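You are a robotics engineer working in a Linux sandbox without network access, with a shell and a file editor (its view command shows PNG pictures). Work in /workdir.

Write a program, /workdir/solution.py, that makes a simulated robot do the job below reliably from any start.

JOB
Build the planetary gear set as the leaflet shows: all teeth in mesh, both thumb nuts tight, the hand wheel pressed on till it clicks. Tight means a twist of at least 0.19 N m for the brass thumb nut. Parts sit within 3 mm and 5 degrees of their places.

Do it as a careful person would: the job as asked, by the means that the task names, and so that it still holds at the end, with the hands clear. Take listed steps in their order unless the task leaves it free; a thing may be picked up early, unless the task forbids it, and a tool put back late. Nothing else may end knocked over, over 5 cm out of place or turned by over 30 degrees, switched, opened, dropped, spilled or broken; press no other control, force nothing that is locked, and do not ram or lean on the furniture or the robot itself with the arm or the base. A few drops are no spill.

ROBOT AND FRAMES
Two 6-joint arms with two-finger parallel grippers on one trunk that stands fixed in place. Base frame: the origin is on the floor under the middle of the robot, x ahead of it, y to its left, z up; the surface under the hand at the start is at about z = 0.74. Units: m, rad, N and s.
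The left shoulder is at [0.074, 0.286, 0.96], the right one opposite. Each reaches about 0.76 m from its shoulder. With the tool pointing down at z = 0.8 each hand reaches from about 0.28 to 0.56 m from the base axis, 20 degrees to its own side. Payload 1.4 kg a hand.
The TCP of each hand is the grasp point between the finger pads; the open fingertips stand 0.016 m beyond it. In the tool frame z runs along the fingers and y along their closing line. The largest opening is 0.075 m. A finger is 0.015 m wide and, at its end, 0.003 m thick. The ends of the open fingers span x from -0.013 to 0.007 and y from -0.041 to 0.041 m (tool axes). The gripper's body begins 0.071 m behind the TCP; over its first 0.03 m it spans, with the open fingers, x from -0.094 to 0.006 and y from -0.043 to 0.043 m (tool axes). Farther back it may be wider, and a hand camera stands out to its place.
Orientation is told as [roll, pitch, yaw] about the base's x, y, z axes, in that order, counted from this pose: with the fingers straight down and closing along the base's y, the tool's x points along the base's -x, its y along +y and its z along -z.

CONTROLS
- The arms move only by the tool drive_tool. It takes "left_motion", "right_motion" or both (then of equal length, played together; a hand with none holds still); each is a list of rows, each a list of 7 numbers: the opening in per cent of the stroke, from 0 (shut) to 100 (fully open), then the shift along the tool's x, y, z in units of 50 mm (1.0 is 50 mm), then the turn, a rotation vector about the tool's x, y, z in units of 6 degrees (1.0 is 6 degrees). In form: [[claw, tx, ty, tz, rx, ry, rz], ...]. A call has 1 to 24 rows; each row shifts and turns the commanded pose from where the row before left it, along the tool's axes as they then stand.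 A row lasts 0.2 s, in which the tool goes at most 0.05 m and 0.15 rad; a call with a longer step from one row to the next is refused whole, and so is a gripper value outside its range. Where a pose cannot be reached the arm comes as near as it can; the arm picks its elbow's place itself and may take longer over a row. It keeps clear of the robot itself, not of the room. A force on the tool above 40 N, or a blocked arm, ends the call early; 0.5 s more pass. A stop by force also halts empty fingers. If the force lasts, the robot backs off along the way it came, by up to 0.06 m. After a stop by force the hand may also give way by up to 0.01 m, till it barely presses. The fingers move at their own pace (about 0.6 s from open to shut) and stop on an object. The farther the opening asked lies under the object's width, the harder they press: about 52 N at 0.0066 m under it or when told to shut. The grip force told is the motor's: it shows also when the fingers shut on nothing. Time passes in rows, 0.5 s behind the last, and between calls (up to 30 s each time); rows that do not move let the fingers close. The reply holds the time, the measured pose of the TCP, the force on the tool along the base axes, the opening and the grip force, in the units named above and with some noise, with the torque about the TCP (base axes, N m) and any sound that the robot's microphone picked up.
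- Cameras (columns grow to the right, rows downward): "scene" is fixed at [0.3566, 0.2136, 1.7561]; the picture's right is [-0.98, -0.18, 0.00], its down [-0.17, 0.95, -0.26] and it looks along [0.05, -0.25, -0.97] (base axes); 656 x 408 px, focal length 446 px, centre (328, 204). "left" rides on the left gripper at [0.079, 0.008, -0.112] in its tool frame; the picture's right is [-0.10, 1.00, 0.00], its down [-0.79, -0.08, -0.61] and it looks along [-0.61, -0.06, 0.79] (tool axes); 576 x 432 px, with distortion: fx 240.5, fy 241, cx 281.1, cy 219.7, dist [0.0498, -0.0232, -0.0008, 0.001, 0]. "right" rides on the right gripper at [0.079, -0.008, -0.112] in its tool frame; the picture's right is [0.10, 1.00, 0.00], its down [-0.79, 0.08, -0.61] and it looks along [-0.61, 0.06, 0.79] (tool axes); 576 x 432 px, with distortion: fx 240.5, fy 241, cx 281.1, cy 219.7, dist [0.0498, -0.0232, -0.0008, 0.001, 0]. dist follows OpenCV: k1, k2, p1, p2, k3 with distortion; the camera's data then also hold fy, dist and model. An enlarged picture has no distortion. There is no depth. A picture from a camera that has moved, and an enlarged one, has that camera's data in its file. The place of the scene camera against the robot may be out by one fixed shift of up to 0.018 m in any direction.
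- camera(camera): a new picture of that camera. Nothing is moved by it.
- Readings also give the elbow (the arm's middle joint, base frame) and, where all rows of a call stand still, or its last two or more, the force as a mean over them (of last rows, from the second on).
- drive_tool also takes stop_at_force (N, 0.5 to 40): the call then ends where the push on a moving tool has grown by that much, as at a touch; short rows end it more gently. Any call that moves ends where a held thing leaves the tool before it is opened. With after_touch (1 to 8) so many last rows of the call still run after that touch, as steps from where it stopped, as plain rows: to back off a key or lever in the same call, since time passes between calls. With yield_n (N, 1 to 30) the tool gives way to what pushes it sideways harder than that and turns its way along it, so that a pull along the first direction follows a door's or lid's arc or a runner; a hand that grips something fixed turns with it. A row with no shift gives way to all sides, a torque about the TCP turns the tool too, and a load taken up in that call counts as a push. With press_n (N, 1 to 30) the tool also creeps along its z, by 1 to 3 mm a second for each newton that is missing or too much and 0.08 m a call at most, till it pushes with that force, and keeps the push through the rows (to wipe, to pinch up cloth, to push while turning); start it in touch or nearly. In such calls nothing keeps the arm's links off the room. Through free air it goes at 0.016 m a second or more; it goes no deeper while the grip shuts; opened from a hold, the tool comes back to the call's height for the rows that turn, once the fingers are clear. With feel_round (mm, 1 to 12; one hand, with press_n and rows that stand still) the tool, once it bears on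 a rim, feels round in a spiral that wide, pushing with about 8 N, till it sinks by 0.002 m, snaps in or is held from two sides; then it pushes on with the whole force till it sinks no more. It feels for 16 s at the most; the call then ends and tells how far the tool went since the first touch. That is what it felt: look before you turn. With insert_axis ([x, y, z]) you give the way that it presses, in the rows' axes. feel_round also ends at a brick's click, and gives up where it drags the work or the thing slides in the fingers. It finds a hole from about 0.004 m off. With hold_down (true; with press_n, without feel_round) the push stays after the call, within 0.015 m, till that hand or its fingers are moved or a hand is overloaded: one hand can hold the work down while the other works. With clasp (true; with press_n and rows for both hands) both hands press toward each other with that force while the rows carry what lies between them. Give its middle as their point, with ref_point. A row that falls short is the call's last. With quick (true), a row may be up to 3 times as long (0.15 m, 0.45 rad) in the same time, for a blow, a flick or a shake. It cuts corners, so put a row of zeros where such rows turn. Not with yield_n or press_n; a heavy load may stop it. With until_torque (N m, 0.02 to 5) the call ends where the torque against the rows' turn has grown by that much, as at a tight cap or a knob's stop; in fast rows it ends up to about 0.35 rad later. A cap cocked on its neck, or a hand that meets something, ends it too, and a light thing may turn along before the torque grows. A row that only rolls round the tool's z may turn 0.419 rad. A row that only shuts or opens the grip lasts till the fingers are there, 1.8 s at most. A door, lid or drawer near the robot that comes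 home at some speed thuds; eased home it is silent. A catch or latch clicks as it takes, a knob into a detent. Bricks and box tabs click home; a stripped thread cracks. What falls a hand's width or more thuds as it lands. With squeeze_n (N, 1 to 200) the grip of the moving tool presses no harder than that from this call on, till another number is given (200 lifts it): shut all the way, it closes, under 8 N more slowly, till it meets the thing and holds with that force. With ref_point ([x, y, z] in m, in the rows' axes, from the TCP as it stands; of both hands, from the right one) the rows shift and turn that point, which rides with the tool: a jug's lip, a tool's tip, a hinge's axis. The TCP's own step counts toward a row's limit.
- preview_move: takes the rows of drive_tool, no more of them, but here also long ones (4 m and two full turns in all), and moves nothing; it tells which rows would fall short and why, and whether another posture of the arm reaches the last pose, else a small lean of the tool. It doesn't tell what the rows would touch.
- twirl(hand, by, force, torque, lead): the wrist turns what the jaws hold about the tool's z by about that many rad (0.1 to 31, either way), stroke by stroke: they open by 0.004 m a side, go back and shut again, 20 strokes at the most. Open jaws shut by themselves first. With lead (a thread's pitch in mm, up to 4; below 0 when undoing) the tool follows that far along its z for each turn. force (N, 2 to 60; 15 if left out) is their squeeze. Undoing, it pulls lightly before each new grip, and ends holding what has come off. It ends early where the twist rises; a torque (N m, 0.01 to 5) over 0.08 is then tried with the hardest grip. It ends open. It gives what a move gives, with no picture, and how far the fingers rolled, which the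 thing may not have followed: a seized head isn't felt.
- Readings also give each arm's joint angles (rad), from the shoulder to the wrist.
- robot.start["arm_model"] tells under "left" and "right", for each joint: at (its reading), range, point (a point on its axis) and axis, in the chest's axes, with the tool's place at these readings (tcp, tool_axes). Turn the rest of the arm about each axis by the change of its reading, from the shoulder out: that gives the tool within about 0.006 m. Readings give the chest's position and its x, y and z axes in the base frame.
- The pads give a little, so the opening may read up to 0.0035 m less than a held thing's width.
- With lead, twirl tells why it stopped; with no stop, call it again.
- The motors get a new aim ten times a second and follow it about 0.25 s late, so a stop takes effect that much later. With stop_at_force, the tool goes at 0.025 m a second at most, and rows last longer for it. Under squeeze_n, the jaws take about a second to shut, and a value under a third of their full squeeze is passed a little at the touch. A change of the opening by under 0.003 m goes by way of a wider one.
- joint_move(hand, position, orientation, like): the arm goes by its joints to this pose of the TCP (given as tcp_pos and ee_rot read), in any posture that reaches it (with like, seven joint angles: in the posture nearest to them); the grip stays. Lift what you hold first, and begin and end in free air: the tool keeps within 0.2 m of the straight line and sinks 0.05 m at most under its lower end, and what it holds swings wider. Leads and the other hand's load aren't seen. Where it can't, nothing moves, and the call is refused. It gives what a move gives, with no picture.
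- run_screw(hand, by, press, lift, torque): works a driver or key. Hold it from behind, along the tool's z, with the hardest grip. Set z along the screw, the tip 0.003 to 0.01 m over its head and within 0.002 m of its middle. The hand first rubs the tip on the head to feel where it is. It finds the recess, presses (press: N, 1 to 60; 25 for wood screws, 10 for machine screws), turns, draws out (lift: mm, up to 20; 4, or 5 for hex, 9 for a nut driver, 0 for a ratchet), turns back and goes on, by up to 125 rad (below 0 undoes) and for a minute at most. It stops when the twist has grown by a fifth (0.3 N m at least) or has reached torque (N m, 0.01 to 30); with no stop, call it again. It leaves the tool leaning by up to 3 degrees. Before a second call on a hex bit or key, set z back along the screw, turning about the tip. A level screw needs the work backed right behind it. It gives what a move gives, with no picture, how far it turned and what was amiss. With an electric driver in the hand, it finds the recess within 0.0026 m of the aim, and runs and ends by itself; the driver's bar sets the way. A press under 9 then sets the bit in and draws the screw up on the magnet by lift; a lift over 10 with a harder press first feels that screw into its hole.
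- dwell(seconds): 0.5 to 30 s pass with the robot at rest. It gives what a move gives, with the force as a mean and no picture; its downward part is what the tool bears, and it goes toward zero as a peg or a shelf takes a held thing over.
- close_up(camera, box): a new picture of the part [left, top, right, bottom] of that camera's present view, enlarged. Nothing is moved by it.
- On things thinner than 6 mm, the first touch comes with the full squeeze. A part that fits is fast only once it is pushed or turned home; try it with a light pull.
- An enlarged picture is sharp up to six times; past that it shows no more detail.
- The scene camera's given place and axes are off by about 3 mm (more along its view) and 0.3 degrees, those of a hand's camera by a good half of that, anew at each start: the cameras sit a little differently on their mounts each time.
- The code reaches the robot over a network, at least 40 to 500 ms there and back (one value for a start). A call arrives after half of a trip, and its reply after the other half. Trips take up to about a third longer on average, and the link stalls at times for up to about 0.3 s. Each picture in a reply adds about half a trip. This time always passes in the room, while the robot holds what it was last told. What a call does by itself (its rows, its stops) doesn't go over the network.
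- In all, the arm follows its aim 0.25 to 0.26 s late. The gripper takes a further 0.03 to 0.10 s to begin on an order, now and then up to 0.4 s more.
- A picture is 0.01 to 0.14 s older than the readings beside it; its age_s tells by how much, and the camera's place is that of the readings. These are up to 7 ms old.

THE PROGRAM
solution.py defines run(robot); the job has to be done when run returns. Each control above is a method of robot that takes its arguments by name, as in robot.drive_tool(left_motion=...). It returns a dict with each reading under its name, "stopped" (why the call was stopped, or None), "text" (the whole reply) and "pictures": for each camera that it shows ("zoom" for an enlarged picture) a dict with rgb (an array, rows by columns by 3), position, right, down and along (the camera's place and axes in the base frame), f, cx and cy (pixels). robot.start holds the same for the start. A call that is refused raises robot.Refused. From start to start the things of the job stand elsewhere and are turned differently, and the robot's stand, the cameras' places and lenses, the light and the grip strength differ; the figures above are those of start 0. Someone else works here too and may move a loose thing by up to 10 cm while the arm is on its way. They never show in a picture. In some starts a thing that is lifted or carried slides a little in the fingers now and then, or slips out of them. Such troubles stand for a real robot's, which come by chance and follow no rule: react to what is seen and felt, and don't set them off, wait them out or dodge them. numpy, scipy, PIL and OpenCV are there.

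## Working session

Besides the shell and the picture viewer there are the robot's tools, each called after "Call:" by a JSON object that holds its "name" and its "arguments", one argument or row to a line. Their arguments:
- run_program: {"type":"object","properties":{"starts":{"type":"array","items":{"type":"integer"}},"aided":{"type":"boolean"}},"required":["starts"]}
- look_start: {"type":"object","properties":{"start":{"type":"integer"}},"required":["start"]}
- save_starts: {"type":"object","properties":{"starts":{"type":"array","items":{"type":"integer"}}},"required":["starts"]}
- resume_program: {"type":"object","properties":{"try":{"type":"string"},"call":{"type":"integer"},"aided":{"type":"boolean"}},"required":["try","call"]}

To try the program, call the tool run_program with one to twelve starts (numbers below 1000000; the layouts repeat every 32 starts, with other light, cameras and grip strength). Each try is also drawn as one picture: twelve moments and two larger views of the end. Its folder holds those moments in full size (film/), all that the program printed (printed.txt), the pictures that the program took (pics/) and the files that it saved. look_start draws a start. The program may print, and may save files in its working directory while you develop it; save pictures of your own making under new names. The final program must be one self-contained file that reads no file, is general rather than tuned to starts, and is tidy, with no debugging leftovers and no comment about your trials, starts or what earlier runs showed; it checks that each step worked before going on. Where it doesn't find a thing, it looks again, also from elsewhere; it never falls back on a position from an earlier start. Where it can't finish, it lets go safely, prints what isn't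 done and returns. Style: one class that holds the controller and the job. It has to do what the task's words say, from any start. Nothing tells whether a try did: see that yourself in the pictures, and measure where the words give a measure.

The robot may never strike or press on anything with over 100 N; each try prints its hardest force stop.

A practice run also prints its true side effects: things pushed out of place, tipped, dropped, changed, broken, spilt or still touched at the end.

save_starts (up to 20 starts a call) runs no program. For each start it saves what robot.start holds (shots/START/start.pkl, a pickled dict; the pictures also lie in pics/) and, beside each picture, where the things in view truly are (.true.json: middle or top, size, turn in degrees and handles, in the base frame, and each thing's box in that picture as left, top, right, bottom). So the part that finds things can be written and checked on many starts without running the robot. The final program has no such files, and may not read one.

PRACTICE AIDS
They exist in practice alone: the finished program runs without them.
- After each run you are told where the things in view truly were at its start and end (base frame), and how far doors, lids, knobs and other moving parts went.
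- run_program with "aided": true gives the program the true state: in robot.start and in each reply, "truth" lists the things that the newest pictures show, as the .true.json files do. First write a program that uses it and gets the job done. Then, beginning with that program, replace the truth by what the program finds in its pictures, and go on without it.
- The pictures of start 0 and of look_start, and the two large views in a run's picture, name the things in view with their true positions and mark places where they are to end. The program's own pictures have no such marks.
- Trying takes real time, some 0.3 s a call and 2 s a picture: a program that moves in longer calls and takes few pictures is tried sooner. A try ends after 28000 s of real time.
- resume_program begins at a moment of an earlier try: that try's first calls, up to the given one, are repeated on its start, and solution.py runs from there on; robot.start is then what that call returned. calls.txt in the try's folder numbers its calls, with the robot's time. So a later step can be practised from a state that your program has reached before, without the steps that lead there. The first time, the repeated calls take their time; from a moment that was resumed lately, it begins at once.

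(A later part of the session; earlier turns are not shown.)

```bash
cd /workdir; cat src/a_base.py
```

```text
"""Builds the planetary gear set.

The scene camera takes stock of the parts. Each arm is calibrated by looking at the plate, and the
plate is drawn to where the arms reach it well. Every part is then measured by the hand's camera
before it is gripped, measured again in the fingers over the plate, lowered gently and checked.
"""
import functools
import itertools
import math
from types import SimpleNamespace as Record

import cv2
import numpy as np
from scipy.optimize import least_squares

MM = 1e-3
DEG = math.pi / 180
UP = np.array([0.0, 0.0, 1.0])
TABLE = 0.74
TRANSIT = TABLE + 0.076  # hands and what they carry pass above this height
HOVER = 0.022  # the open fingers take aim from this high above a grip
MARGIN = 3 * MM  # that the fingers keep from other things, where there is room
PITCH = 1 * MM  # of the posts' thread
LIGHT_SQUEEZE, FULL_SQUEEZE = 12, 200  # N
TIGHT = 0.3  # N m as read: the 0.19 that is asked, the wrist's friction and a margin


# ---------------------------------------------------------------- poses

def rot(x=0.0, y=0.0, z=0.0):
    """The matrix of a rotation vector."""
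    return cv2.Rodrigues(np.array([x, y, z], float))[0]


def rotvec(R):
    v = np.array([R[2, 1] - R[1, 2], R[0, 2] - R[2, 0], R[1, 0] - R[0, 1]]) / 2
    sine = np.linalg.norm(v)
    return v if sine < 1e-9 else v * math.atan2(sine, (np.trace(R[:3, :3]) - 1) / 2) / sine


def pose(p=(0, 0, 0), R=None):
    T = np.eye(4)
    T[:3, 3] = p
    if R is not None:
        T[:3, :3] = R
    return T


def twist(x):
    return pose(x[:3], rot(*x[3:]))


def spin(angle, p=(0, 0, 0)):
    return pose(p, rot(z=angle))


def inv(T):
    return pose(-T[:3, :3].T @ T[:3, 3], T[:3, :3].T)


def apply(T, P):
    return np.asarray(P, float) @ T[:3, :3].T + T[:3, 3]


def raised(T, dz):
    return pose(dz * UP) @ T


def heading(T):
    return math.atan2(T[1, 0], T[0, 0])


def lean(T):
    return math.acos(np.clip(T[2, 2], -1, 1))


def level(T, z=None):
    """The pose set upright, at its own height or at the given one."""
    return spin(heading(T), [*T[:2, 3], T[2, 3] if z is None else z])


def wrap(angle, period=2 * math.pi):
    return (angle + period / 2) % period - period / 2


def gap(A, B):
    """The horizontal distance of two poses."""
    return float(np.linalg.norm(A[:2, 3] - B[:2, 3]))


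def turn_between(A, B):
    return float(np.linalg.norm(rotvec(A[:3, :3].T @ B[:3, :3])))


def camera_pose(picture):
    u, _, vt = np.linalg.svd(np.array([picture[k] for k in ("right", "down", "along")]).T)
    return pose(picture["position"], u @ vt)


# ---------------------------------------------------------------- arms

SHOULDER, UPPER_ARM, FOREARM, WRIST_LINK = 0.02, 0.264, 0.2523, 0.074
WRIST = np.array([-0.044, 0, -0.1663])  # in the tool frame
DOWN = np.diag([-1.0, 1, -1])
JOINT_LOW = np.array([-2.0, -1.0, 0.33, -1.15, -1.3, -1.92])
JOINT_HIGH = np.array([2.0, 1.95, 2.65, 1.7, 1.3, 1.92])
JOINT_STOPS = np.array([[-2.5, -1.5, 0.12, -1.28, -1.5, -2.04], [2.5, 2.04, 2.8, 1.76, 1.5, 2.04]])
STIFFNESS = np.array([80, 80, 80, 10, 10, 10])  # of the joints, N m/rad
# Expected sizes of an arm's errors: its base, joint zeros, sag by reach and the camera's mount.
ARM_ERRORS = np.r_[[12 * MM] * 2, 3 * MM, [0.1 * DEG] * 2, DEG, [2 * DEG] * 6, [0.02] * 3,
                   [1.5 * MM] * 3, [0.2 * DEG] * 3]


def tool_pose(p, yaw=0.0, pitch=0.0, roll=0.0):
    return pose(p, rot(z=yaw) @ rot(y=pitch) @ rot(x=roll) @ DOWN)


def forward(base, q):
    """The tool's pose for the joint angles: swing, shoulder, elbow, wrist, side tilt and roll."""
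    swing, shoulder, elbow, wrist, side, roll = q
    pitch = shoulder + elbow + wrist - math.pi
    r = SHOULDER + UPPER_ARM * math.sin(shoulder) + FOREARM * math.sin(shoulder + elbow)
    z = UPPER_ARM * math.cos(shoulder) + FOREARM * math.cos(shoulder + elbow)
    centre = rot(z=swing) @ [r - WRIST_LINK * math.sin(pitch), 0, z - WRIST_LINK * math.cos(pitch)]
    R = rot(z=swing) @ rot(y=pitch) @ rot(x=side) @ rot(z=roll) @ DOWN
    return pose(base + centre - R @ WRIST, R)


def inverse(base, T):
    """The joint angles for a pose of the tool; out of reach, those of the stretched arm."""
    x, y, z = apply(T, WRIST) - base
    swing = math.atan2(y, x)
    M = rot(z=-swing) @ T[:3, :3] @ DOWN
    pitch = math.atan2(M[0, 2], M[2, 2])
    r, z = math.hypot(x, y) - SHOULDER + WRIST_LINK * math.sin(pitch), z + WRIST_LINK * math.cos(pitch)
    cosine = (r * r + z * z - UPPER_ARM ** 2 - FOREARM ** 2) / (2 * UPPER_ARM * FOREARM)
    elbow = math.acos(max(-1, min(1, cosine)))
    shoulder = math.atan2(r, z) - math.atan2(FOREARM * math.sin(elbow), UPPER_ARM + FOREARM * math.cos(elbow))
    return np.array([swing, shoulder, elbow, pitch + math.pi - shoulder - elbow,
                     -math.asin(max(-1, min(1, M[1, 2]))), math.atan2(M[1, 0], M[1, 1])])


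def joint_errors(errors, q):
    """How far the joints truly stand from their readings."""
    hand = 0.13 * math.sin(q[1] + q[2] + q[3])
    fore = hand + FOREARM * math.sin(q[1] + q[2])
    return errors[6:12] + np.r_[0, errors[12:15] * [fore + UPPER_ARM * math.sin(q[1]), fore, hand], 0, 0]


def true_pose(base, errors, q):
    return twist(errors[:6]) @ forward(base, q + joint_errors(errors, q))


def joints_for(arm, T):
    """The readings at which the arm's tool truly stands at T."""
    q = true = inverse(arm.base, inv(twist(arm.errors[:6])) @ T)
    for _ in range(2):
        q = true - joint_errors(arm.errors, q)
    return q


def command_for(arm, T, push):
    """The command under which the tool stands at T and bears down with a force, and not sideways."""
    q = joints_for(arm, T)
    if push:
        levers = np.array([forward(arm.base, q - e)[2, 3] - forward(arm.base, q)[2, 3] for e in np.eye(6) * 1e-4]) / 1e-4
        q = q + push * levers / STIFFNESS
    return forward(arm.base, np.clip(q, *JOINT_STOPS))


def reaches(arm, T):
    q = joints_for(arm, T)
    return bool((q > JOINT_LOW).all() and (q < JOINT_HIGH).all())


def radius(arm, T):
    return float(np.linalg.norm(T[:2, 3] - arm.base[:2]))


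def to_cylinder(arm, T):
    """A tool pose as bearing, radius and height round the shoulder, with yaw, pitch and roll."""
    bearing = math.atan2(*(T[:2, 3] - arm.base[:2])[::-1])
    M = rot(z=-bearing) @ T[:3, :3] @ DOWN
    return np.array([bearing, radius(arm, T), T[2, 3], heading(M), -math.asin(M[2, 0]), math.atan2(M[2, 1], M[2, 2])])


def from_cylinder(arm, c):
    return tool_pose([*(arm.base[:2] + polar(c[1], c[0])[0]), c[2]], c[0] + c[3], c[4], c[5])


# Sections of a finger in the tool frame: z, from x, to x, thickness (mm).
FINGER = np.array([(16, -5, 7, 3), (-12, -29, 7, 8), (-35, -54, 7, 17), (-52, -90, 7, 25), (-100, -94, 7, 25)])
FINGER_TIP = np.array([7 * MM, 0, 16 * MM])
STROKE = 0.075


@functools.lru_cache
def finger_points(width):
    """Points on both fingers at this opening, in the tool frame."""
    points = []
    for z in np.r_[16:-36:-3, -40:-101:-12]:
        x0, x1, thick = (np.interp(-z, -FINGER[:, 0], FINGER[:, k]) for k in (1, 2, 3))
        points += itertools.product(np.linspace(x0, x1, int((x1 - x0) / 5) + 2),
                                    np.linspace(0, thick, int(thick / 5) + 2) + width / MM / 2, [z])
    points = np.array(points) * MM
    return np.vstack([points, points * [1, -1, 1]])


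def body_points(mount):
    """Points on the hand's camera, its stalk, the gripper's body and the wrist, in the tool frame."""
    cube = np.array(list(itertools.product(np.linspace(-1, 1, 5), repeat=3)))
    return np.vstack([apply(mount, cube * 0.016 - [0, 0, 0.01]), np.linspace(mount[:3, 3], WRIST, 24),
                      cube * [0.05, 0.043, 0.015] - [0.044, 0, 0.086], WRIST + cube * 0.05])


# ---------------------------------------------------------------- shapes (given in mm)

def polar(r, a):
    return np.c_[r * np.cos(a), r * np.sin(a)]


def toothed(n, flank):
    """The outline of n teeth, each flank given as (radius, half width) from root to tip."""
    steps = np.arange(0, len(flank) - 0.9, 0.5)
    r, w = (np.interp(steps, range(len(flank)), column) for column in zip(*flank))
    a = np.arcsin(w / r)
    r, a = np.r_[r, r[::-1], r[0]], np.r_[-a, a[::-1], math.pi / n]
    return polar(np.tile(r, n), (a + 2 * math.pi / n * np.arange(n)[:, None]).ravel())


def fluted(n, outer, depth):
    a = np.arange(8 * n) * math.pi / 4 / n
    return polar(outer - depth * (1 - np.cos(n * a)) / 2, a)


def rounded(discs, n=240):
    """The convex outline round discs (x, y, radius), in n even steps."""
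    a = np.arange(360) * DEG
    reach = [x * np.cos(a) + y * np.sin(a) + r for x, y, r in discs]
    x, y, r = np.array(discs, float)[np.argmax(reach, 0)].T
    P = np.c_[x, y] + polar(r, a)
    P = np.vstack([P, P[:1]])
    s = np.r_[0, np.cumsum(np.linalg.norm(np.diff(P, axis=0), axis=1))]
    return np.array([np.interp(np.arange(n) * s[-1] / n, s, column) for column in P.T]).T


def prism(outline, z0, z1, edges, at=(0, 0), hole=None, weight=1.0):
    """An upright solid; outline and hole are radii or polygons round its axis.

    edges names what pictures show of it: top rim, bottom rim, sides, the hole's rim and lower rim.
    """
    def loop(o):
        if np.isscalar(o):
            o = polar(o, np.linspace(0, 2 * math.pi, int(np.clip(6 * o, 24, 160)), endpoint=False))
        radii = np.interp(np.linspace(-math.pi, math.pi, 1441), np.arctan2(o[:, 1], o[:, 0]),
                          np.linalg.norm(o, axis=1), period=2 * math.pi)
        return o * MM, radii * MM

    s = Record(z0=z0 * MM, z1=z1 * MM, at=np.array(at) * MM, edges=edges, weight=weight,
               round=np.isscalar(outline), hole=None)
    s.outline, s.outer = loop(outline)
    s.radius = s.outer.max()
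    if hole is not None:
        s.hole, s.inner = loop(hole)
    return s


def loops(s, z):
    """The outline of a solid, and that of its hole, at a height."""
    return [np.c_[o + s.at, np.full(len(o), z)] for o in (s.outline, s.hole) if o is not None]


def corners(solids, T):
    return apply(T, np.vstack([loops(s, z)[0][::4] for s in solids for z in (s.z0, s.z1)]))


def inside(s, P, grow=0.0):
    """Which points lie in the solid, grown by a margin."""
    x, y = P[..., 0] - s.at[0], P[..., 1] - s.at[1]
    r, k = np.hypot(x, y), np.rint((np.arctan2(y, x) / math.pi + 1) * 720).astype(int)
    hit = (r < s.outer[k] + grow) & (P[..., 2] > s.z0 - grow) & (P[..., 2] < s.z1 + grow)
    return hit if s.hole is None else hit & (r > s.inner[k] - grow)


def blocked(solids, P, eye, grow=-0.12 * MM):
    """Which of the lines from the points P to the eye pass through the solids."""
    D = eye - P
    dz = np.where(np.abs(D[:, 2]) < 1e-7, 1e-7, D[:, 2])
    a = (D[:, :2] ** 2).sum(1) + 1e-12
    result = np.zeros(len(P), bool)
    for s in solids:
        Q = P[:, :2] - s.at
        b = (Q * D[:, :2]).sum(1)
        half = np.sqrt(np.maximum(b * b - a * ((Q * Q).sum(1) - (s.radius + grow) ** 2), 0))
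        low, high = (s.z0 - grow - P[:, 2]) / dz, (s.z1 + grow - P[:, 2]) / dz
        t0 = np.maximum(np.maximum(np.minimum(low, high), (-b - half) / a), 0)
        t1 = np.minimum(np.minimum(np.maximum(low, high), (-b + half) / a), 1)
        i = np.flatnonzero((t1 > t0) & ~result)
        t = t0[i, None] + (t1 - t0)[i, None] * np.linspace(0.002, 0.998, 16)
        result[i] = inside(s, P[i, None] + t[..., None] * D[i, None], grow).any(1)
    return result


def contour(solids, eye):
    """Points, tangents and weights along the edges that the solids may show to the eye."""
    out = []
    for s in solids:
        for key, loop, z in (("t", s.outline, s.z1), ("b", s.outline, s.z0),
                             ("h", s.hole, s.z1), ("l", s.hole, s.z0)):
            if key in s.edges:
                t = np.roll(loop, -1, 0) - np.roll(loop, 1, 0)
                t /= np.linalg.norm(t, axis=1)[:, None]
                out.append(np.c_[loop + s.at, np.full(len(t), z), t, np.tile([0, s.weight], (len(t), 1))])
        if "s" in s.edges:
            d = eye[:2] - s.at
            side = math.acos(min(1, s.radius / np.linalg.norm(d)))
            z = np.linspace(s.z0, s.z1, round((s.z1 - s.z0) / MM) + 2)[1:-1]
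            for xy in s.at + polar(s.radius, math.atan2(d[1], d[0]) + np.array([side, -side])):
                out.append(np.c_[np.tile(xy, (len(z), 1)), z, np.tile([0, 0, 1, s.weight], (len(z), 1))])
    out = np.vstack(out)
    return out[:, :3], out[:, 3:6], out[:, 6]


# ---------------------------------------------------------------- the kit

def kind(name, solids, colour, period, handles, seats=(), entry=0, outline=None, proud=0, rests=(0,), steady=20, belt=None):
    """A kind of part; lengths in mm, angles in degrees.

    period: the turn after which it looks the same (0 for a round part)
    handles: (x, y, heading, height of the finger tips, width) for each way to grip it
    seats: (x, y, z) of its places on the plate; entry: how far above them it meets other parts
    outline: the solid whose outline is sought from above
    proud: how far above its place it rests till it is screwed or pressed home
    rests: the leans at which it can lie; steady: the lean from which it falls safely upright
    belt: the height of its widest part, by which it can be gripped however it lies
    """
    return Record(name=name, solids=solids, colour=colour, period=period * DEG, entry=entry * MM, proud=proud * MM,
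                  handles=[(spin(a * DEG, [x * MM, y * MM, z * MM]), w * MM) for x, y, a, z, w in handles],
                  seats=[pose(np.array(s) * MM) for s in seats], outline=outline or solids[0],
                  height=max(s.z1 for s in solids), radius=solids[0].radius,
                  rests=rests, steady=steady, belt=belt and belt * MM)


PINS = [(x, y) for x in (-25.46, 25.46) for y in (-25.46, 25.46)]
POSTS = [(-86, 0), (86, 0)]
TEETH = [prism(toothed(12, [(14.4, 2.4), (17, 2.27), (18.7, 1.72), (20.4, 0.7)]), 1.5, 10, "b"),
         prism(toothed(12, [(14.4, 1.2), (17, 1.06), (18.7, 0.85), (20.3, 0.4)]), 0, 12.5, "t")]
SLAB = rounded([(x, y, 14) for x in (-89.8, 89.8) for y in (-61.7, 61.7)])

PLATE = kind("plate", [prism(SLAB, 0, 11.1, "t", weight=2), prism(SLAB, 0, 1, "b", weight=0.4),
                       prism(3.9, 12, 21.9, "tbs")]
             + [prism(3.9, 12, 32.9, "tbs", at) for at in PINS]
             + [prism(2.9, 12, 60, "bs", at, weight=0.5) for at in POSTS],
             "solid", 180, [(x, y, a, z, 7.8) for a in range(0, 360, 20)
                           for x, y, z in [(0, 0, 14)] + [(*at, 20) for at in PINS]])
SUN = kind("sun gear", TEETH + [prism(7.45, 12, 38.7, "tbs"), prism(4.4, 38.7, 47.6, "tbs")], "yellow", 30,
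           [(0, 0, a, 22, 15) for a in (0, 15)], [(0, 0, 12)], 10, prism(17.5, 0, 12.5, ""),
           rests=(0, 113), steady=42, belt=6)
PLANET = kind("planet gear", TEETH + [prism(8.95, 12, 24, "tbsh", hole=4.17)], "green", 30,
              [(0, 0, a, 15, 18) for a in (0, 15)], [(*at, 12) for at in PINS], 21, prism(17.5, 0, 12.5, ""),
              rests=(0, 90, 132, 180), steady=53, belt=6)
RING = kind("ring gear", [prism(65, 0, 21.5, "tbsh", hole=57.3),
                          prism(60, 0.3, 10, "l", hole=toothed(36, [(51.7, 4.0), (54, 3.0), (57.2, 1.4)]), weight=0.5),
                          prism(60, 0, 11.9, "h", hole=toothed(36, [(51.6, 4.06), (54, 3.5), (57.2, 3.1)]), weight=0.5)],
            "warm", 10, [(0, y, 0, 14.5, 7.7) for y in (-61.2, 61.2)], [(0, 0, 12)], 13,
            prism(65, 0, 22, "", hole=54))
SLEEVE = kind("spacer sleeve", [prism(7.85, 0, 27.7, "tbsh", hole=4.12)], "black", 0,
              [(0, 0, 0, 15, 16)], [(*at, 12) for at in POSTS], 49, prism(7.85, 8, 20, ""),
              rests=(0, 90), belt=14)
BRIDGE = kind("bridge", [prism(rounded([(86, 0, 10.6), (-86, 0, 10.6), (0, 0, 16.6)]), 0, 8.1, "tbh", hole=7.9)],
              "blue", 180, [(x, 0, 0, 1.5, 33.6 - abs(x) / 8) for x in (0, -25, 25)], [(0, 0, 40)], 21)
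HOOK = kind("bridge", BRIDGE.solids, "blue", 180, [(0, 0, a, 3, 0) for a in range(0, 360, 15)])  # by its hole
NUT = kind("thumb nut", [prism(fluted(18, 12.8, 0.75), 4.9, 14, "tbh", hole=3.75),
                         prism(6.9, 0, 4.85, "bsl", hole=3.75)], "brass", 20,
           [(0, 0, 0, 4, 26)], [(*at, 48) for at in POSTS], 13, prism(12.5, 6, 14, ""), 6,
           rests=(0, 90, 180), steady=22, belt=9.5)
WHEEL = kind("hand wheel", [prism(fluted(14, 21.1, 1.8), 0, 16, "tb"), prism(5.3, 0, 1, "b", weight=2)], "red", 360 / 14,
             [(0, 0, 0, 4, 42)], [(0, 0, 50.3)], 9, prism(20, 0, 16, ""), 5,
             rests=(0, 90, 180), steady=50, belt=8)
NUT_OPENING = 0.042
STEP = math.tau / 46  # of a stroke round a nut
LEAFLET_ORDER = [SUN, PLANET, RING, SLEEVE, BRIDGE, NUT, WHEEL]
TILTS = (-30, -20, 0, 10, 20, 30, 40, 45, 50, 55)  # degrees by which the fingers may lean
TURNING_TILTS = (-35, -28, -20, -10, 0, 10, 20, 30, 40, 45, 50)


def plate_with(parts):
    """The plate and the parts on it as one kind. What may turn or shift in its place only hides the rest."""
    solids = list(PLATE.solids)
    for part in parts:
        turn = rot(z=heading(part.pose))[:2, :2].T / MM
        x, y, z = part.pose[:3, 3] / MM
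        for s in part.kind.solids:
            firm = part.kind is BRIDGE or (s.round and part.kind is not RING)
            solids.append(prism(s.outline @ turn, z + s.z0 / MM, z + s.z1 / MM, s.edges if firm else "", (x, y),
                                None if s.hole is None else s.hole @ turn))
    return Record(**{**vars(PLATE), "solids": solids})


def resting(k, T, floor=TABLE):
    """The pose raised or lowered till the part's lowest point is at this height."""
    return raised(T, floor - corners(k.solids, T)[:, 2].min())


def outlook(k, grip, tilt):
    """How much is left to do when a part that is held so is let go with the fingers at this tilt."""
    angle = lean(tool_pose([0, 0, 0], pitch=-tilt * DEG) @ grip) / DEG
    angle = min(angle, 180 - angle) if k is SLEEVE else angle
    return angle / 8 if angle < k.steady else min(15 + rest / 4 + ((angle - rest) / 5) ** 2 for rest in k.rests)


def turns(k):
    """The turns that leave a part of this kind as it looks."""
    step = k.period or 15 * DEG
    return [spin(a) for a in np.arange(0, 2 * math.pi - step / 2, step)]


def opening_for(width, margin=MARGIN):
    return width + 0.006 + 2 * margin


def grasp(handle, tilt):
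    """The tool's pose for a handle, leaning about the fingers' closing line."""
    T = tool_pose([0, 0, 0], pitch=-tilt)
    tip = np.array([np.interp(tilt / DEG, [-30, 0, 45, 50, 55], [-8, -7, 0.5, 1, -3]), 0, 12 * math.sin(max(0, -tilt))]) * MM
    return handle @ pose(tip - apply(T, FINGER_TIP)) @ T
```

```bash
cd /workdir; cat src/b_vision.py
```

```text
# ---------------------------------------------------------------- pictures

MAT_COLOUR = np.log([146, 176, 193]).astype(np.float32)


def pixel(view, P):
    """Where points of the base frame lie in a view."""
    X = apply(inv(view.pose), P)
    return X[..., :2] / np.maximum(X[..., 2:], 1e-3) * view.f + view.centre


def sample(image, uv, border=cv2.BORDER_REPLICATE):
    uv = np.clip(uv, -1e4, 1e4).astype(np.float32)
    return cv2.remap(image, uv[..., 0], uv[..., 1], cv2.INTER_LINEAR, borderMode=border)


def make_view(picture, T, cast):
    """A picture taken from the pose T, freed of its camera's colour cast."""
    rgb = picture["rgb"].astype(np.float32)
    return Record(pose=T, f=picture["f"], centre=np.array([picture["cx"], picture["cy"]]) - 0.5,
                  size=np.array(rgb.shape[1::-1]), clear=np.ones(rgb.shape[:2], np.float32), masks={},
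                  tone=cv2.GaussianBlur(np.sqrt(rgb + 8) * 14, (0, 0), 0.7),
                  log=np.log(cv2.GaussianBlur(rgb, (0, 0), 0.7) + 6) - cast)


def colour_cast(view):
    """How the mat, which is the commonest light blue on the table, differs from its usual colour."""
    x, y = np.meshgrid(np.arange(0.32, 0.64, 0.003), np.arange(-0.3, 0.45, 0.003))
    uv = pixel(view, np.dstack([x, y, np.full_like(x, TABLE)]))
    colours = sample(view.log, uv)[sample(view.clear, uv, cv2.BORDER_CONSTANT) > 0.5]
    r, g, b = colours.T
    colours = colours[(b - r > 0.03) & (b - r < 0.65) & (b - g < 0.3) & (b - g > -0.05)]
    if len(colours) < 200:
        raise RuntimeError("the mat is not in view")
    return np.median(colours[colours[:, 1] >= np.median(colours[:, 1])], axis=0) - MAT_COLOUR


def darkness(view):
    """How much darker each pixel is than the ground round it, in patches as narrow as a sleeve."""
    side = int(0.032 * view.f * max(0.5, -view.pose[2, 2]) / (view.pose[2, 3] - TABLE))
    light = cv2.GaussianBlur(view.log[..., 1], (0, 0), 0.5 + side / 80)
    return cv2.morphologyEx(light, cv2.MORPH_BLACKHAT, np.ones((side | 1,) * 2, np.uint8))


def colour_mask(view, colour):
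    """From -1 to 1: how surely each pixel has this colour; 0 where the fingers hide it."""
    if colour not in view.masks:
        r, g, b = cv2.split(view.log)
        light = g - MAT_COLOUR[1]
        warm = np.minimum(np.maximum(r, g - 0.15) - b - 0.22, 0.25 - (g - r))
        terms = {"green": lambda: (g - r - 0.35, 2 * (g - b - 0.04)),
                 "blue": lambda: (b - r - 0.62, 2 * (b - g - 0.26)),
                 "warm": lambda: (warm,),
                 "yellow": lambda: (warm, 0.68 - (r - g)),
                 "brass": lambda: (np.maximum(warm, np.minimum(0.15 - (b - r), 2 * (light - 0.1))), 0.68 - (r - g)),
                 "red": lambda: (warm, r - g - 0.55),
                 "dark": lambda: (np.maximum(np.minimum(2 * (0.29 - (b - r)), -0.6 - light), -1.1 - light),
                                  2 * (0.42 - np.abs(b - r - 0.12)), 0.33 - (g - r)),
                 "black": lambda: (0.15 * colour_mask(view, "dark"), darkness(view) - 0.35),
                 "solid": lambda: (-0.15 * colour_mask(view, "mat"),),
                 "mat": lambda: (2 * (b - r - 0.165), 2 * (g - r - 0.07), 0.66 - (b - r), b - g + 0.06, light + 1.5)}
        view.masks[colour] = np.clip(np.minimum.reduce(terms[colour]()) / 0.15, -1, 1) * view.clear
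    return view.masks[colour]


def silhouette(view, solids, T, shrink):
    """The solids' shadow in a view that is shrunk by a whole factor."""
    image = np.zeros(view.size[::-1] // shrink, np.uint8)
    for s in solids:
        ends = pixel(view, apply(T, [[*s.at, s.z0], [*s.at, s.z1]]))
        for z in np.linspace(s.z0, s.z1, 2 + min(30, int(np.linalg.norm(ends[1] - ends[0]) / shrink / 1.5))):
            uv = [np.clip(pixel(view, apply(T, o)), -1e4, 1e4) for o in loops(s, z)]
            cv2.fillPoly(image, [np.int32(((o + 0.5) / shrink - 0.5) * 16) for o in uv], 1, shift=4)
    return image


def search(view, k, poses, reach, sigma):
    """The poses, best first, each moved across the view by up to reach till its shadow matches the part's colour.

    Their distance is the likeliest one for a place whose errors are sigma.
    """
    eye = view.pose[:3, 3]
    scale = view.f / np.linalg.norm(poses[0][:3, 3] - eye)
    shrink = max(1, int(0.45 * MM * scale))
    w, h = view.size // shrink
    mask = cv2.resize(colour_mask(view, k.colour)[:h * shrink, :w * shrink], (w, h), interpolation=cv2.INTER_AREA)
    pad, rim = int(reach * scale / shrink) + 1, 2 * int(0.08 * k.radius * scale / shrink) + 3
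    mask = cv2.copyMakeBorder(mask, pad, pad, pad, pad, cv2.BORDER_CONSTANT, value=0)
    found = [(-math.inf, poses[0])]
    for T in poses:
        shadow = silhouette(view, k.solids, T, shrink)
        wider = cv2.dilate(shadow, np.ones((rim, rim), np.uint8))
        x, y, w, h = cv2.boundingRect(wider)
        if w:
            template = (np.float32(2) * shadow - wider)[y:y + h, x:x + w]
            scores = cv2.matchTemplate(mask[y:y + h + 2 * pad, x:x + w + 2 * pad], template, cv2.TM_CCORR)
            _, score, _, peak = cv2.minMaxLoc(scores)
            uv = pixel(view, T[:3, 3]) + (np.array(peak) - pad) * shrink
            ray = view.pose[:3, :3] @ np.r_[(uv - view.centre) / view.f, 1]
            weighted = ray / np.square(sigma[:3])
            found.append((score, pose(eye + ray * (weighted @ (T[:3, 3] - eye)) / (weighted @ ray), T[:3, :3])))
    return [T for _, T in sorted(found, key=lambda f: -f[0])]


def measure(view, solids, T, reach, mask=None, others=()):
    """Finds the solids' edges in a view, within reach of where the pose T puts them.

    With a mask, only the outer outline is sought, as the border of that mask.
    others are the things that may hide the edges.
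    """
    eye = apply(inv(T), view.pose[:3, 3])
    P, tangent, weight = contour(solids, eye)
    uv = pixel(view, apply(T, P))
    keep = (uv > 3).all(1) & (uv < view.size - 4).all(1) & (sample(view.clear, uv[None])[0] > 0.99)
    keep &= ~blocked(solids, P, eye)
    for other in others:
        into = inv(other.pose) @ T
        keep &= ~blocked(other.kind.solids, apply(into, P), apply(into, eye), 0.5 * MM)
    normal = np.cross(tangent, eye - P)
    normal /= np.linalg.norm(normal, axis=1)[:, None] + 1e-12
    if mask is not None:
        left, right = (blocked(solids, eye + 2 * (P + side * 0.4 * MM * normal - eye), eye, 0) for side in (1, -1))
        keep &= left != right
        normal[left] *= -1
    if not keep.any():
        return None
    P, uv, normal, weight = P[keep], uv[keep], normal[keep], weight[keep]
    along = pixel(view, apply(T, P + 1e-4 * tangent[keep])) - uv
    across = along[:, ::-1] * [-1, 1] / (np.linalg.norm(along, axis=1)[:, None] + 1e-12)
    outward = ((pixel(view, apply(T, P + 1e-4 * normal)) - uv) * across).sum(1)
    across *= np.sign(outward)[:, None]
    scale = np.abs(outward) / 1e-4 + 1e-9
    span = max(2.0, reach * np.median(scale))
    s = np.arange(-round(2 * span) - 3, round(2 * span) + 4) / 2
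    lines = uv[:, None] + s[:, None] * across[:, None]
    if mask is None:
        profile = sum(sample(view.tone, lines + k * across[:, None, ::-1] * [1, -1]) for k in (-1, 0, 1)) / 3
        slope = (np.linalg.norm(profile[:, 2:] - profile[:, :-2], axis=2) - 1.2) / 6
    else:
        profile = sample(mask, lines)
        slope = (profile[:, :-2] - profile[:, 2:]) * (np.abs(profile[:, :-2] + profile[:, 2:]) < 1.6) * 3
    s, rows = s[2:-2], np.arange(len(P))
    before, here, after = slope[:, :-2], slope[:, 1:-1], slope[:, 2:]
    peaks = np.sqrt(np.maximum(here, 0)) * (here >= before) * (here > after) * np.exp(-(s / span) ** 2)
    k = peaks.argmax(1)
    a, b, c = before[rows, k], here[rows, k], after[rows, k]
    offset = s[k] + np.clip((a - c) / np.minimum(a - 2 * b + c, -1e-6), -1, 1) / 4
    return Record(P=P, uv=uv, normal=normal, miss=offset / scale, scale=scale, weight=weight,
                  found=np.clip(b, 0, 1) * (peaks[rows, k] > 0))


def fit(view, k, guess, sigma, others=(), start=None, coarse=(3, 2, 1), fine=(0.7, 0.5, 0.4)):
    """The pose of a part that best matches the view and a guess whose errors are sigma (mm, degrees).

    The outline of its colour is matched within the coarse reaches, then all its edges within the
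    fine ones (mm). The result tells what share of the edges was found in place, and how many.
    """
    axes = np.kron(np.eye(2), guess[:3, :3])
    stiffness = axes.T @ np.diag(1 / (np.array(sigma) * np.repeat([MM, DEG], 3)) ** 2) @ axes
    T = guess if start is None else start
    for reach, mask in [(r, colour_mask(view, k.colour)) for r in coarse] + [(r, None) for r in fine]:
        m = measure(view, k.solids, T, reach * MM, mask, others)
        if m is None:
            good, weight = np.zeros(1), np.ones(1)
            continue
        J = np.c_[m.normal, np.cross(m.P, m.normal)]
        noise = np.hypot(0.1 * MM, 0.35 / m.scale)
        back = inv(T) @ guess
        back = np.r_[back[:3, 3], rotvec(back)]
        x = np.zeros(6)
        for _ in range(5):
            error = (m.miss - J @ x) / np.maximum(0.6 * reach * MM, 2 * noise)
            w = m.weight * m.found / (1 + error ** 2) ** 2 / noise ** 2 / 8
            x = np.linalg.solve(J.T @ (J * w[:, None]) + stiffness, J.T @ (w * m.miss) + stiffness @ back)
        T = T @ twist(x)
        good, weight = (np.abs(m.miss - J @ x) < 2.2 * noise) & (m.found > 0.1), m.weight
    return Record(kind=k, pose=T, share=float(good @ weight / weight.sum()), count=int(good.sum()), shown=len(good))


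def merit(seen):
    return seen.share * math.sqrt(seen.count)


def find(view, thing, sigma, reach, others=()):
    """Fits a thing that may lie as far as reach from its pose, and be turned a little."""
    k, start = thing.kind, thing.pose
    angles = np.arange(-4, 4) * min(k.period / 8, 3.75 * DEG) if k.period else [0]
    for span in (reach, 4 * MM):
        start = search(view, k, [pose(start[:3, 3], thing.pose[:3, :3]) @ spin(a) for a in angles], span, sigma)[0]
    guess = pose(thing.pose[:3, 3], start[:3, :3])
    ways = [(guess, start, (3, 2, 1), ())] if k.radius < 0.05 else \
        [(guess, start, (8, 5, 3, 2, 1), wide) for wide in ((), (4, 3, 2, 1.2))]
    ways += [(thing.pose, thing.pose, (), wide) for wide in ((1.2,), (3, 2, 1.2))]
    fits = [fit(view, k, guess, sigma, others, start, coarse, wide + (0.7, 0.5, 0.4))
            for guess, start, coarse, wide in ways]
    return max(fits, key=lambda seen: merit(seen) / (1 + (gap(seen.pose, thing.pose) / MM / sigma[0] / 4) ** 2))


def credibility(view, seen, others):
    """The share of a fitted part's body that stands free of the other things, and has its colour where it shows."""
    k = seen.kind
    P = np.random.default_rng(0).uniform([-k.radius, -k.radius, 0], [k.radius, k.radius, k.height], (1000, 3))
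    P = apply(seen.pose, P[np.any([inside(s, P, -0.8 * MM) for s in k.solids], 0)])
    coloured, free = sample(colour_mask(view, k.colour), pixel(view, P)[None])[0] >= 0, True
    for other in others:
        Q, eye = apply(inv(other.pose), P), apply(inv(other.pose), view.pose[:3, 3])
        coloured |= blocked(other.kind.solids, Q, eye)
        free &= ~np.any([inside(s, Q, -MM) for s in other.kind.solids], 0)
    return float(np.mean(coloured & free))


def find_fallen(view, part, reach, others, last):
    """Fits a part that may lie any way up, on the table or on the other things. Ties go to its last known pose."""
    def likelihood(seen):
        lift = (resting(k, seen.pose, floor) - seen.pose)[2, 3] / MM
        return merit(seen) * (1 + 0.08 * last[:2, 2] @ seen.pose[:2, 2]) / (1 + (lift / slack / 4) ** 2)

    k, middle = part.kind, pose(part.kind.height / 2 * UP)
    upright = level(part.pose @ middle)
    below = lookup(heights(others, TABLE), apply(upright, np.c_[polar(k.radius * np.linspace(0, 1, 60), np.arange(60)), np.zeros(60)]))
    floor, slack = np.percentile(below, 60), 1.5 if below.max() < TABLE + MM else 6
    leans = [a * DEG for a in range(15, 180, 15) if a <= max(k.rests) + 30]
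    tips = [(0, 0)] + [(math.pi, 0)] * (180 in k.rests) + [tip for a in leans for tip in polar(a, np.arange(16) * math.pi / 8)]
    poses = [resting(k, upright @ pose(R=rot(*tip)) @ inv(middle), floor) for tip in tips]
    sigma = (8, 8, slack, 6, 6, 6)
    starts = search(view, k, poses, reach, sigma)
    starts = starts[:14] + [T for T in starts[14:] if math.sin(lean(T)) < 0.01] + [last]
    fits = [find(view, Record(kind=k, pose=T), sigma, 4 * MM, others) for T in starts]
    for seen in fits:
        seen.share *= min(1, credibility(view, seen, others) / 0.93) ** 2
    return max(fits, key=likelihood)


# ---------------------------------------------------------------- maps of the table

CELL = 1.5 * MM
MAP_ORIGIN = np.array([0.05, -0.66])
MAP_SHAPE = 880, 540
MAP_POINTS = np.dstack(np.meshgrid(*(np.arange(n) for n in MAP_SHAPE[::-1]))) * CELL + MAP_ORIGIN
STAND = np.where((MAP_POINTS[..., 0] < 0.168) & (np.abs(MAP_POINTS[..., 1]) < 0.44), 0.885, 0)  # bears the arms


def cell(P):
    return (np.asarray(P)[..., :2] - MAP_ORIGIN) / CELL


def lookup(image, P):
    column, row = np.moveaxis(np.clip(np.rint(cell(P)).astype(int), 0, np.array(MAP_SHAPE[::-1]) - 1), -1, 0)
    return image[row, column]


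def disc(r):
    n = 2 * round(r / CELL) + 1
    return cv2.getStructuringElement(cv2.MORPH_ELLIPSE, (n, n))


def draw(image, polygons, value=1):
    cv2.fillPoly(image, [np.int32(cell(P) * 16) for P in polygons], value, shift=4)
    return image


def footprints(things):
    """The map of what the things cover."""
    image = np.zeros(MAP_SHAPE, np.uint8)
    for t in things:
        draw(image, [apply(t.pose, loops(t.kind.solids[0], 0)[0])])
    return image


def heights(things, floor):
    """The map of how high the things stand."""
    image = np.full(MAP_SHAPE, floor, np.float32)
    tops = [[apply(t.pose, o) for o in loops(s, s.z1)] for t in things for s in t.kind.solids]
    for top in sorted(tops, key=lambda top: top[0][:, 2].max()):
        draw(image, top, float(top[0][:, 2].max()))
    return image


def distances(covered):
    """The map of the distance to what is covered."""
    return cv2.distanceTransform(np.uint8(covered == 0), cv2.DIST_L2, 5) * CELL


def clearance(space, k, T):
    """The least room that a part at T has on a map of distances."""
    P = corners(k.solids[:1], T)
    return lookup(space, np.vstack([P, (P + P.mean(0)) / 2, P.mean(0)])).min()


def overhead(views, colour, z):
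    """The map of where the views show a colour, taking it to lie at the height z."""
    total = 0
    for view in views:
        lens = np.array([[view.f, 0, view.centre[0]], [0, view.f, view.centre[1]], [0, 0, 1]])
        plane = np.array([[CELL, 0, MAP_ORIGIN[0]], [0, CELL, MAP_ORIGIN[1]], [0, 0, z], [0, 0, 1]])
        total = total + cv2.warpPerspective(colour_mask(view, colour), lens @ inv(view.pose)[:3] @ plane,
                                            MAP_SHAPE[::-1], flags=cv2.INTER_LINEAR | cv2.WARP_INVERSE_MAP)
    return np.uint8(total > 0)


def spot(views, k, ground):
    """Where patches of this kind's colour and shape lie amid the ground, with a score for each."""
    colour = "dark" if k is SLEEVE else k.colour
    mask = overhead(views, colour, TABLE + k.outline.z0) & overhead(views, colour, TABLE + k.outline.z1)
    if k is SLEEVE:
        _, labels, boxes, _ = cv2.connectedComponentsWithStats(mask)
        mask *= (boxes[:, 2:4].max(1) * CELL < 0.08)[labels]
    shrink = 1 if k.outline.round else 4
    mask, ground = (cv2.resize(np.float32(m), None, fx=1 / shrink, fy=1 / shrink, interpolation=cv2.INTER_AREA)
                    for m in (mask, ground))
    step = CELL * shrink
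    half = int((k.radius + 0.016) / step)
    best, angles = np.zeros_like(mask), np.zeros_like(mask)
    for angle in [0.0] if k.outline.round else np.arange(0, math.pi, 3 * DEG):
        outline = [np.int32((apply(spin(angle), o)[:, :2] / step + half) * 16) for o in loops(k.outline, 0)]
        shape = cv2.fillPoly(np.zeros((2 * half + 1,) * 2, np.float32), outline, 1, shift=4)
        rim = cv2.dilate(shape, disc(0.012 / shrink)) - cv2.dilate(shape, disc(0.003 / shrink))
        score = cv2.filter2D(mask, -1, shape / shape.sum() - rim / rim.sum())
        score *= np.clip(cv2.filter2D(ground, -1, rim / rim.sum()) / 0.45, 0, 1)
        angles[score > best] = angle
        best = np.maximum(best, score)
    found = []
    while len(found) < 8 and best.max() > 0.45:
        _, score, _, peak = cv2.minMaxLoc(best)
        near = cv2.circle(np.zeros(best.shape, np.uint8), peak, int(1.7 * k.radius / step), 1, -1) > 0
        middle = np.argwhere(near & (best > score - 0.03)).mean(0)[::-1]
        place = MAP_ORIGIN + ((middle + 0.5) * shrink - 0.5) * CELL
        found.append(Record(kind=k, score=score, pose=spin(angles[peak[::-1]], [*place, TABLE])))
        best[near] = 0
    return found


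def newcomers(k, before, now):
    """The patches of a small part's colour that a map shows and an earlier one does not, scored by their size."""
    fresh = cv2.morphologyEx(np.uint8(now > cv2.dilate(before, disc(0.002))), cv2.MORPH_OPEN, disc(0.003))
    _, _, boxes, middles = cv2.connectedComponentsWithStats(fresh)
    sizes = boxes[:, 4] * CELL ** 2 / (2 * k.radius * k.height)
    return [Record(kind=k, pose=pose([*(MAP_ORIGIN + middle * CELL), TABLE]), score=min(1, 1.5 * size, 4 / size))
            for size, middle in zip(sizes[1:], middles[1:])]
```

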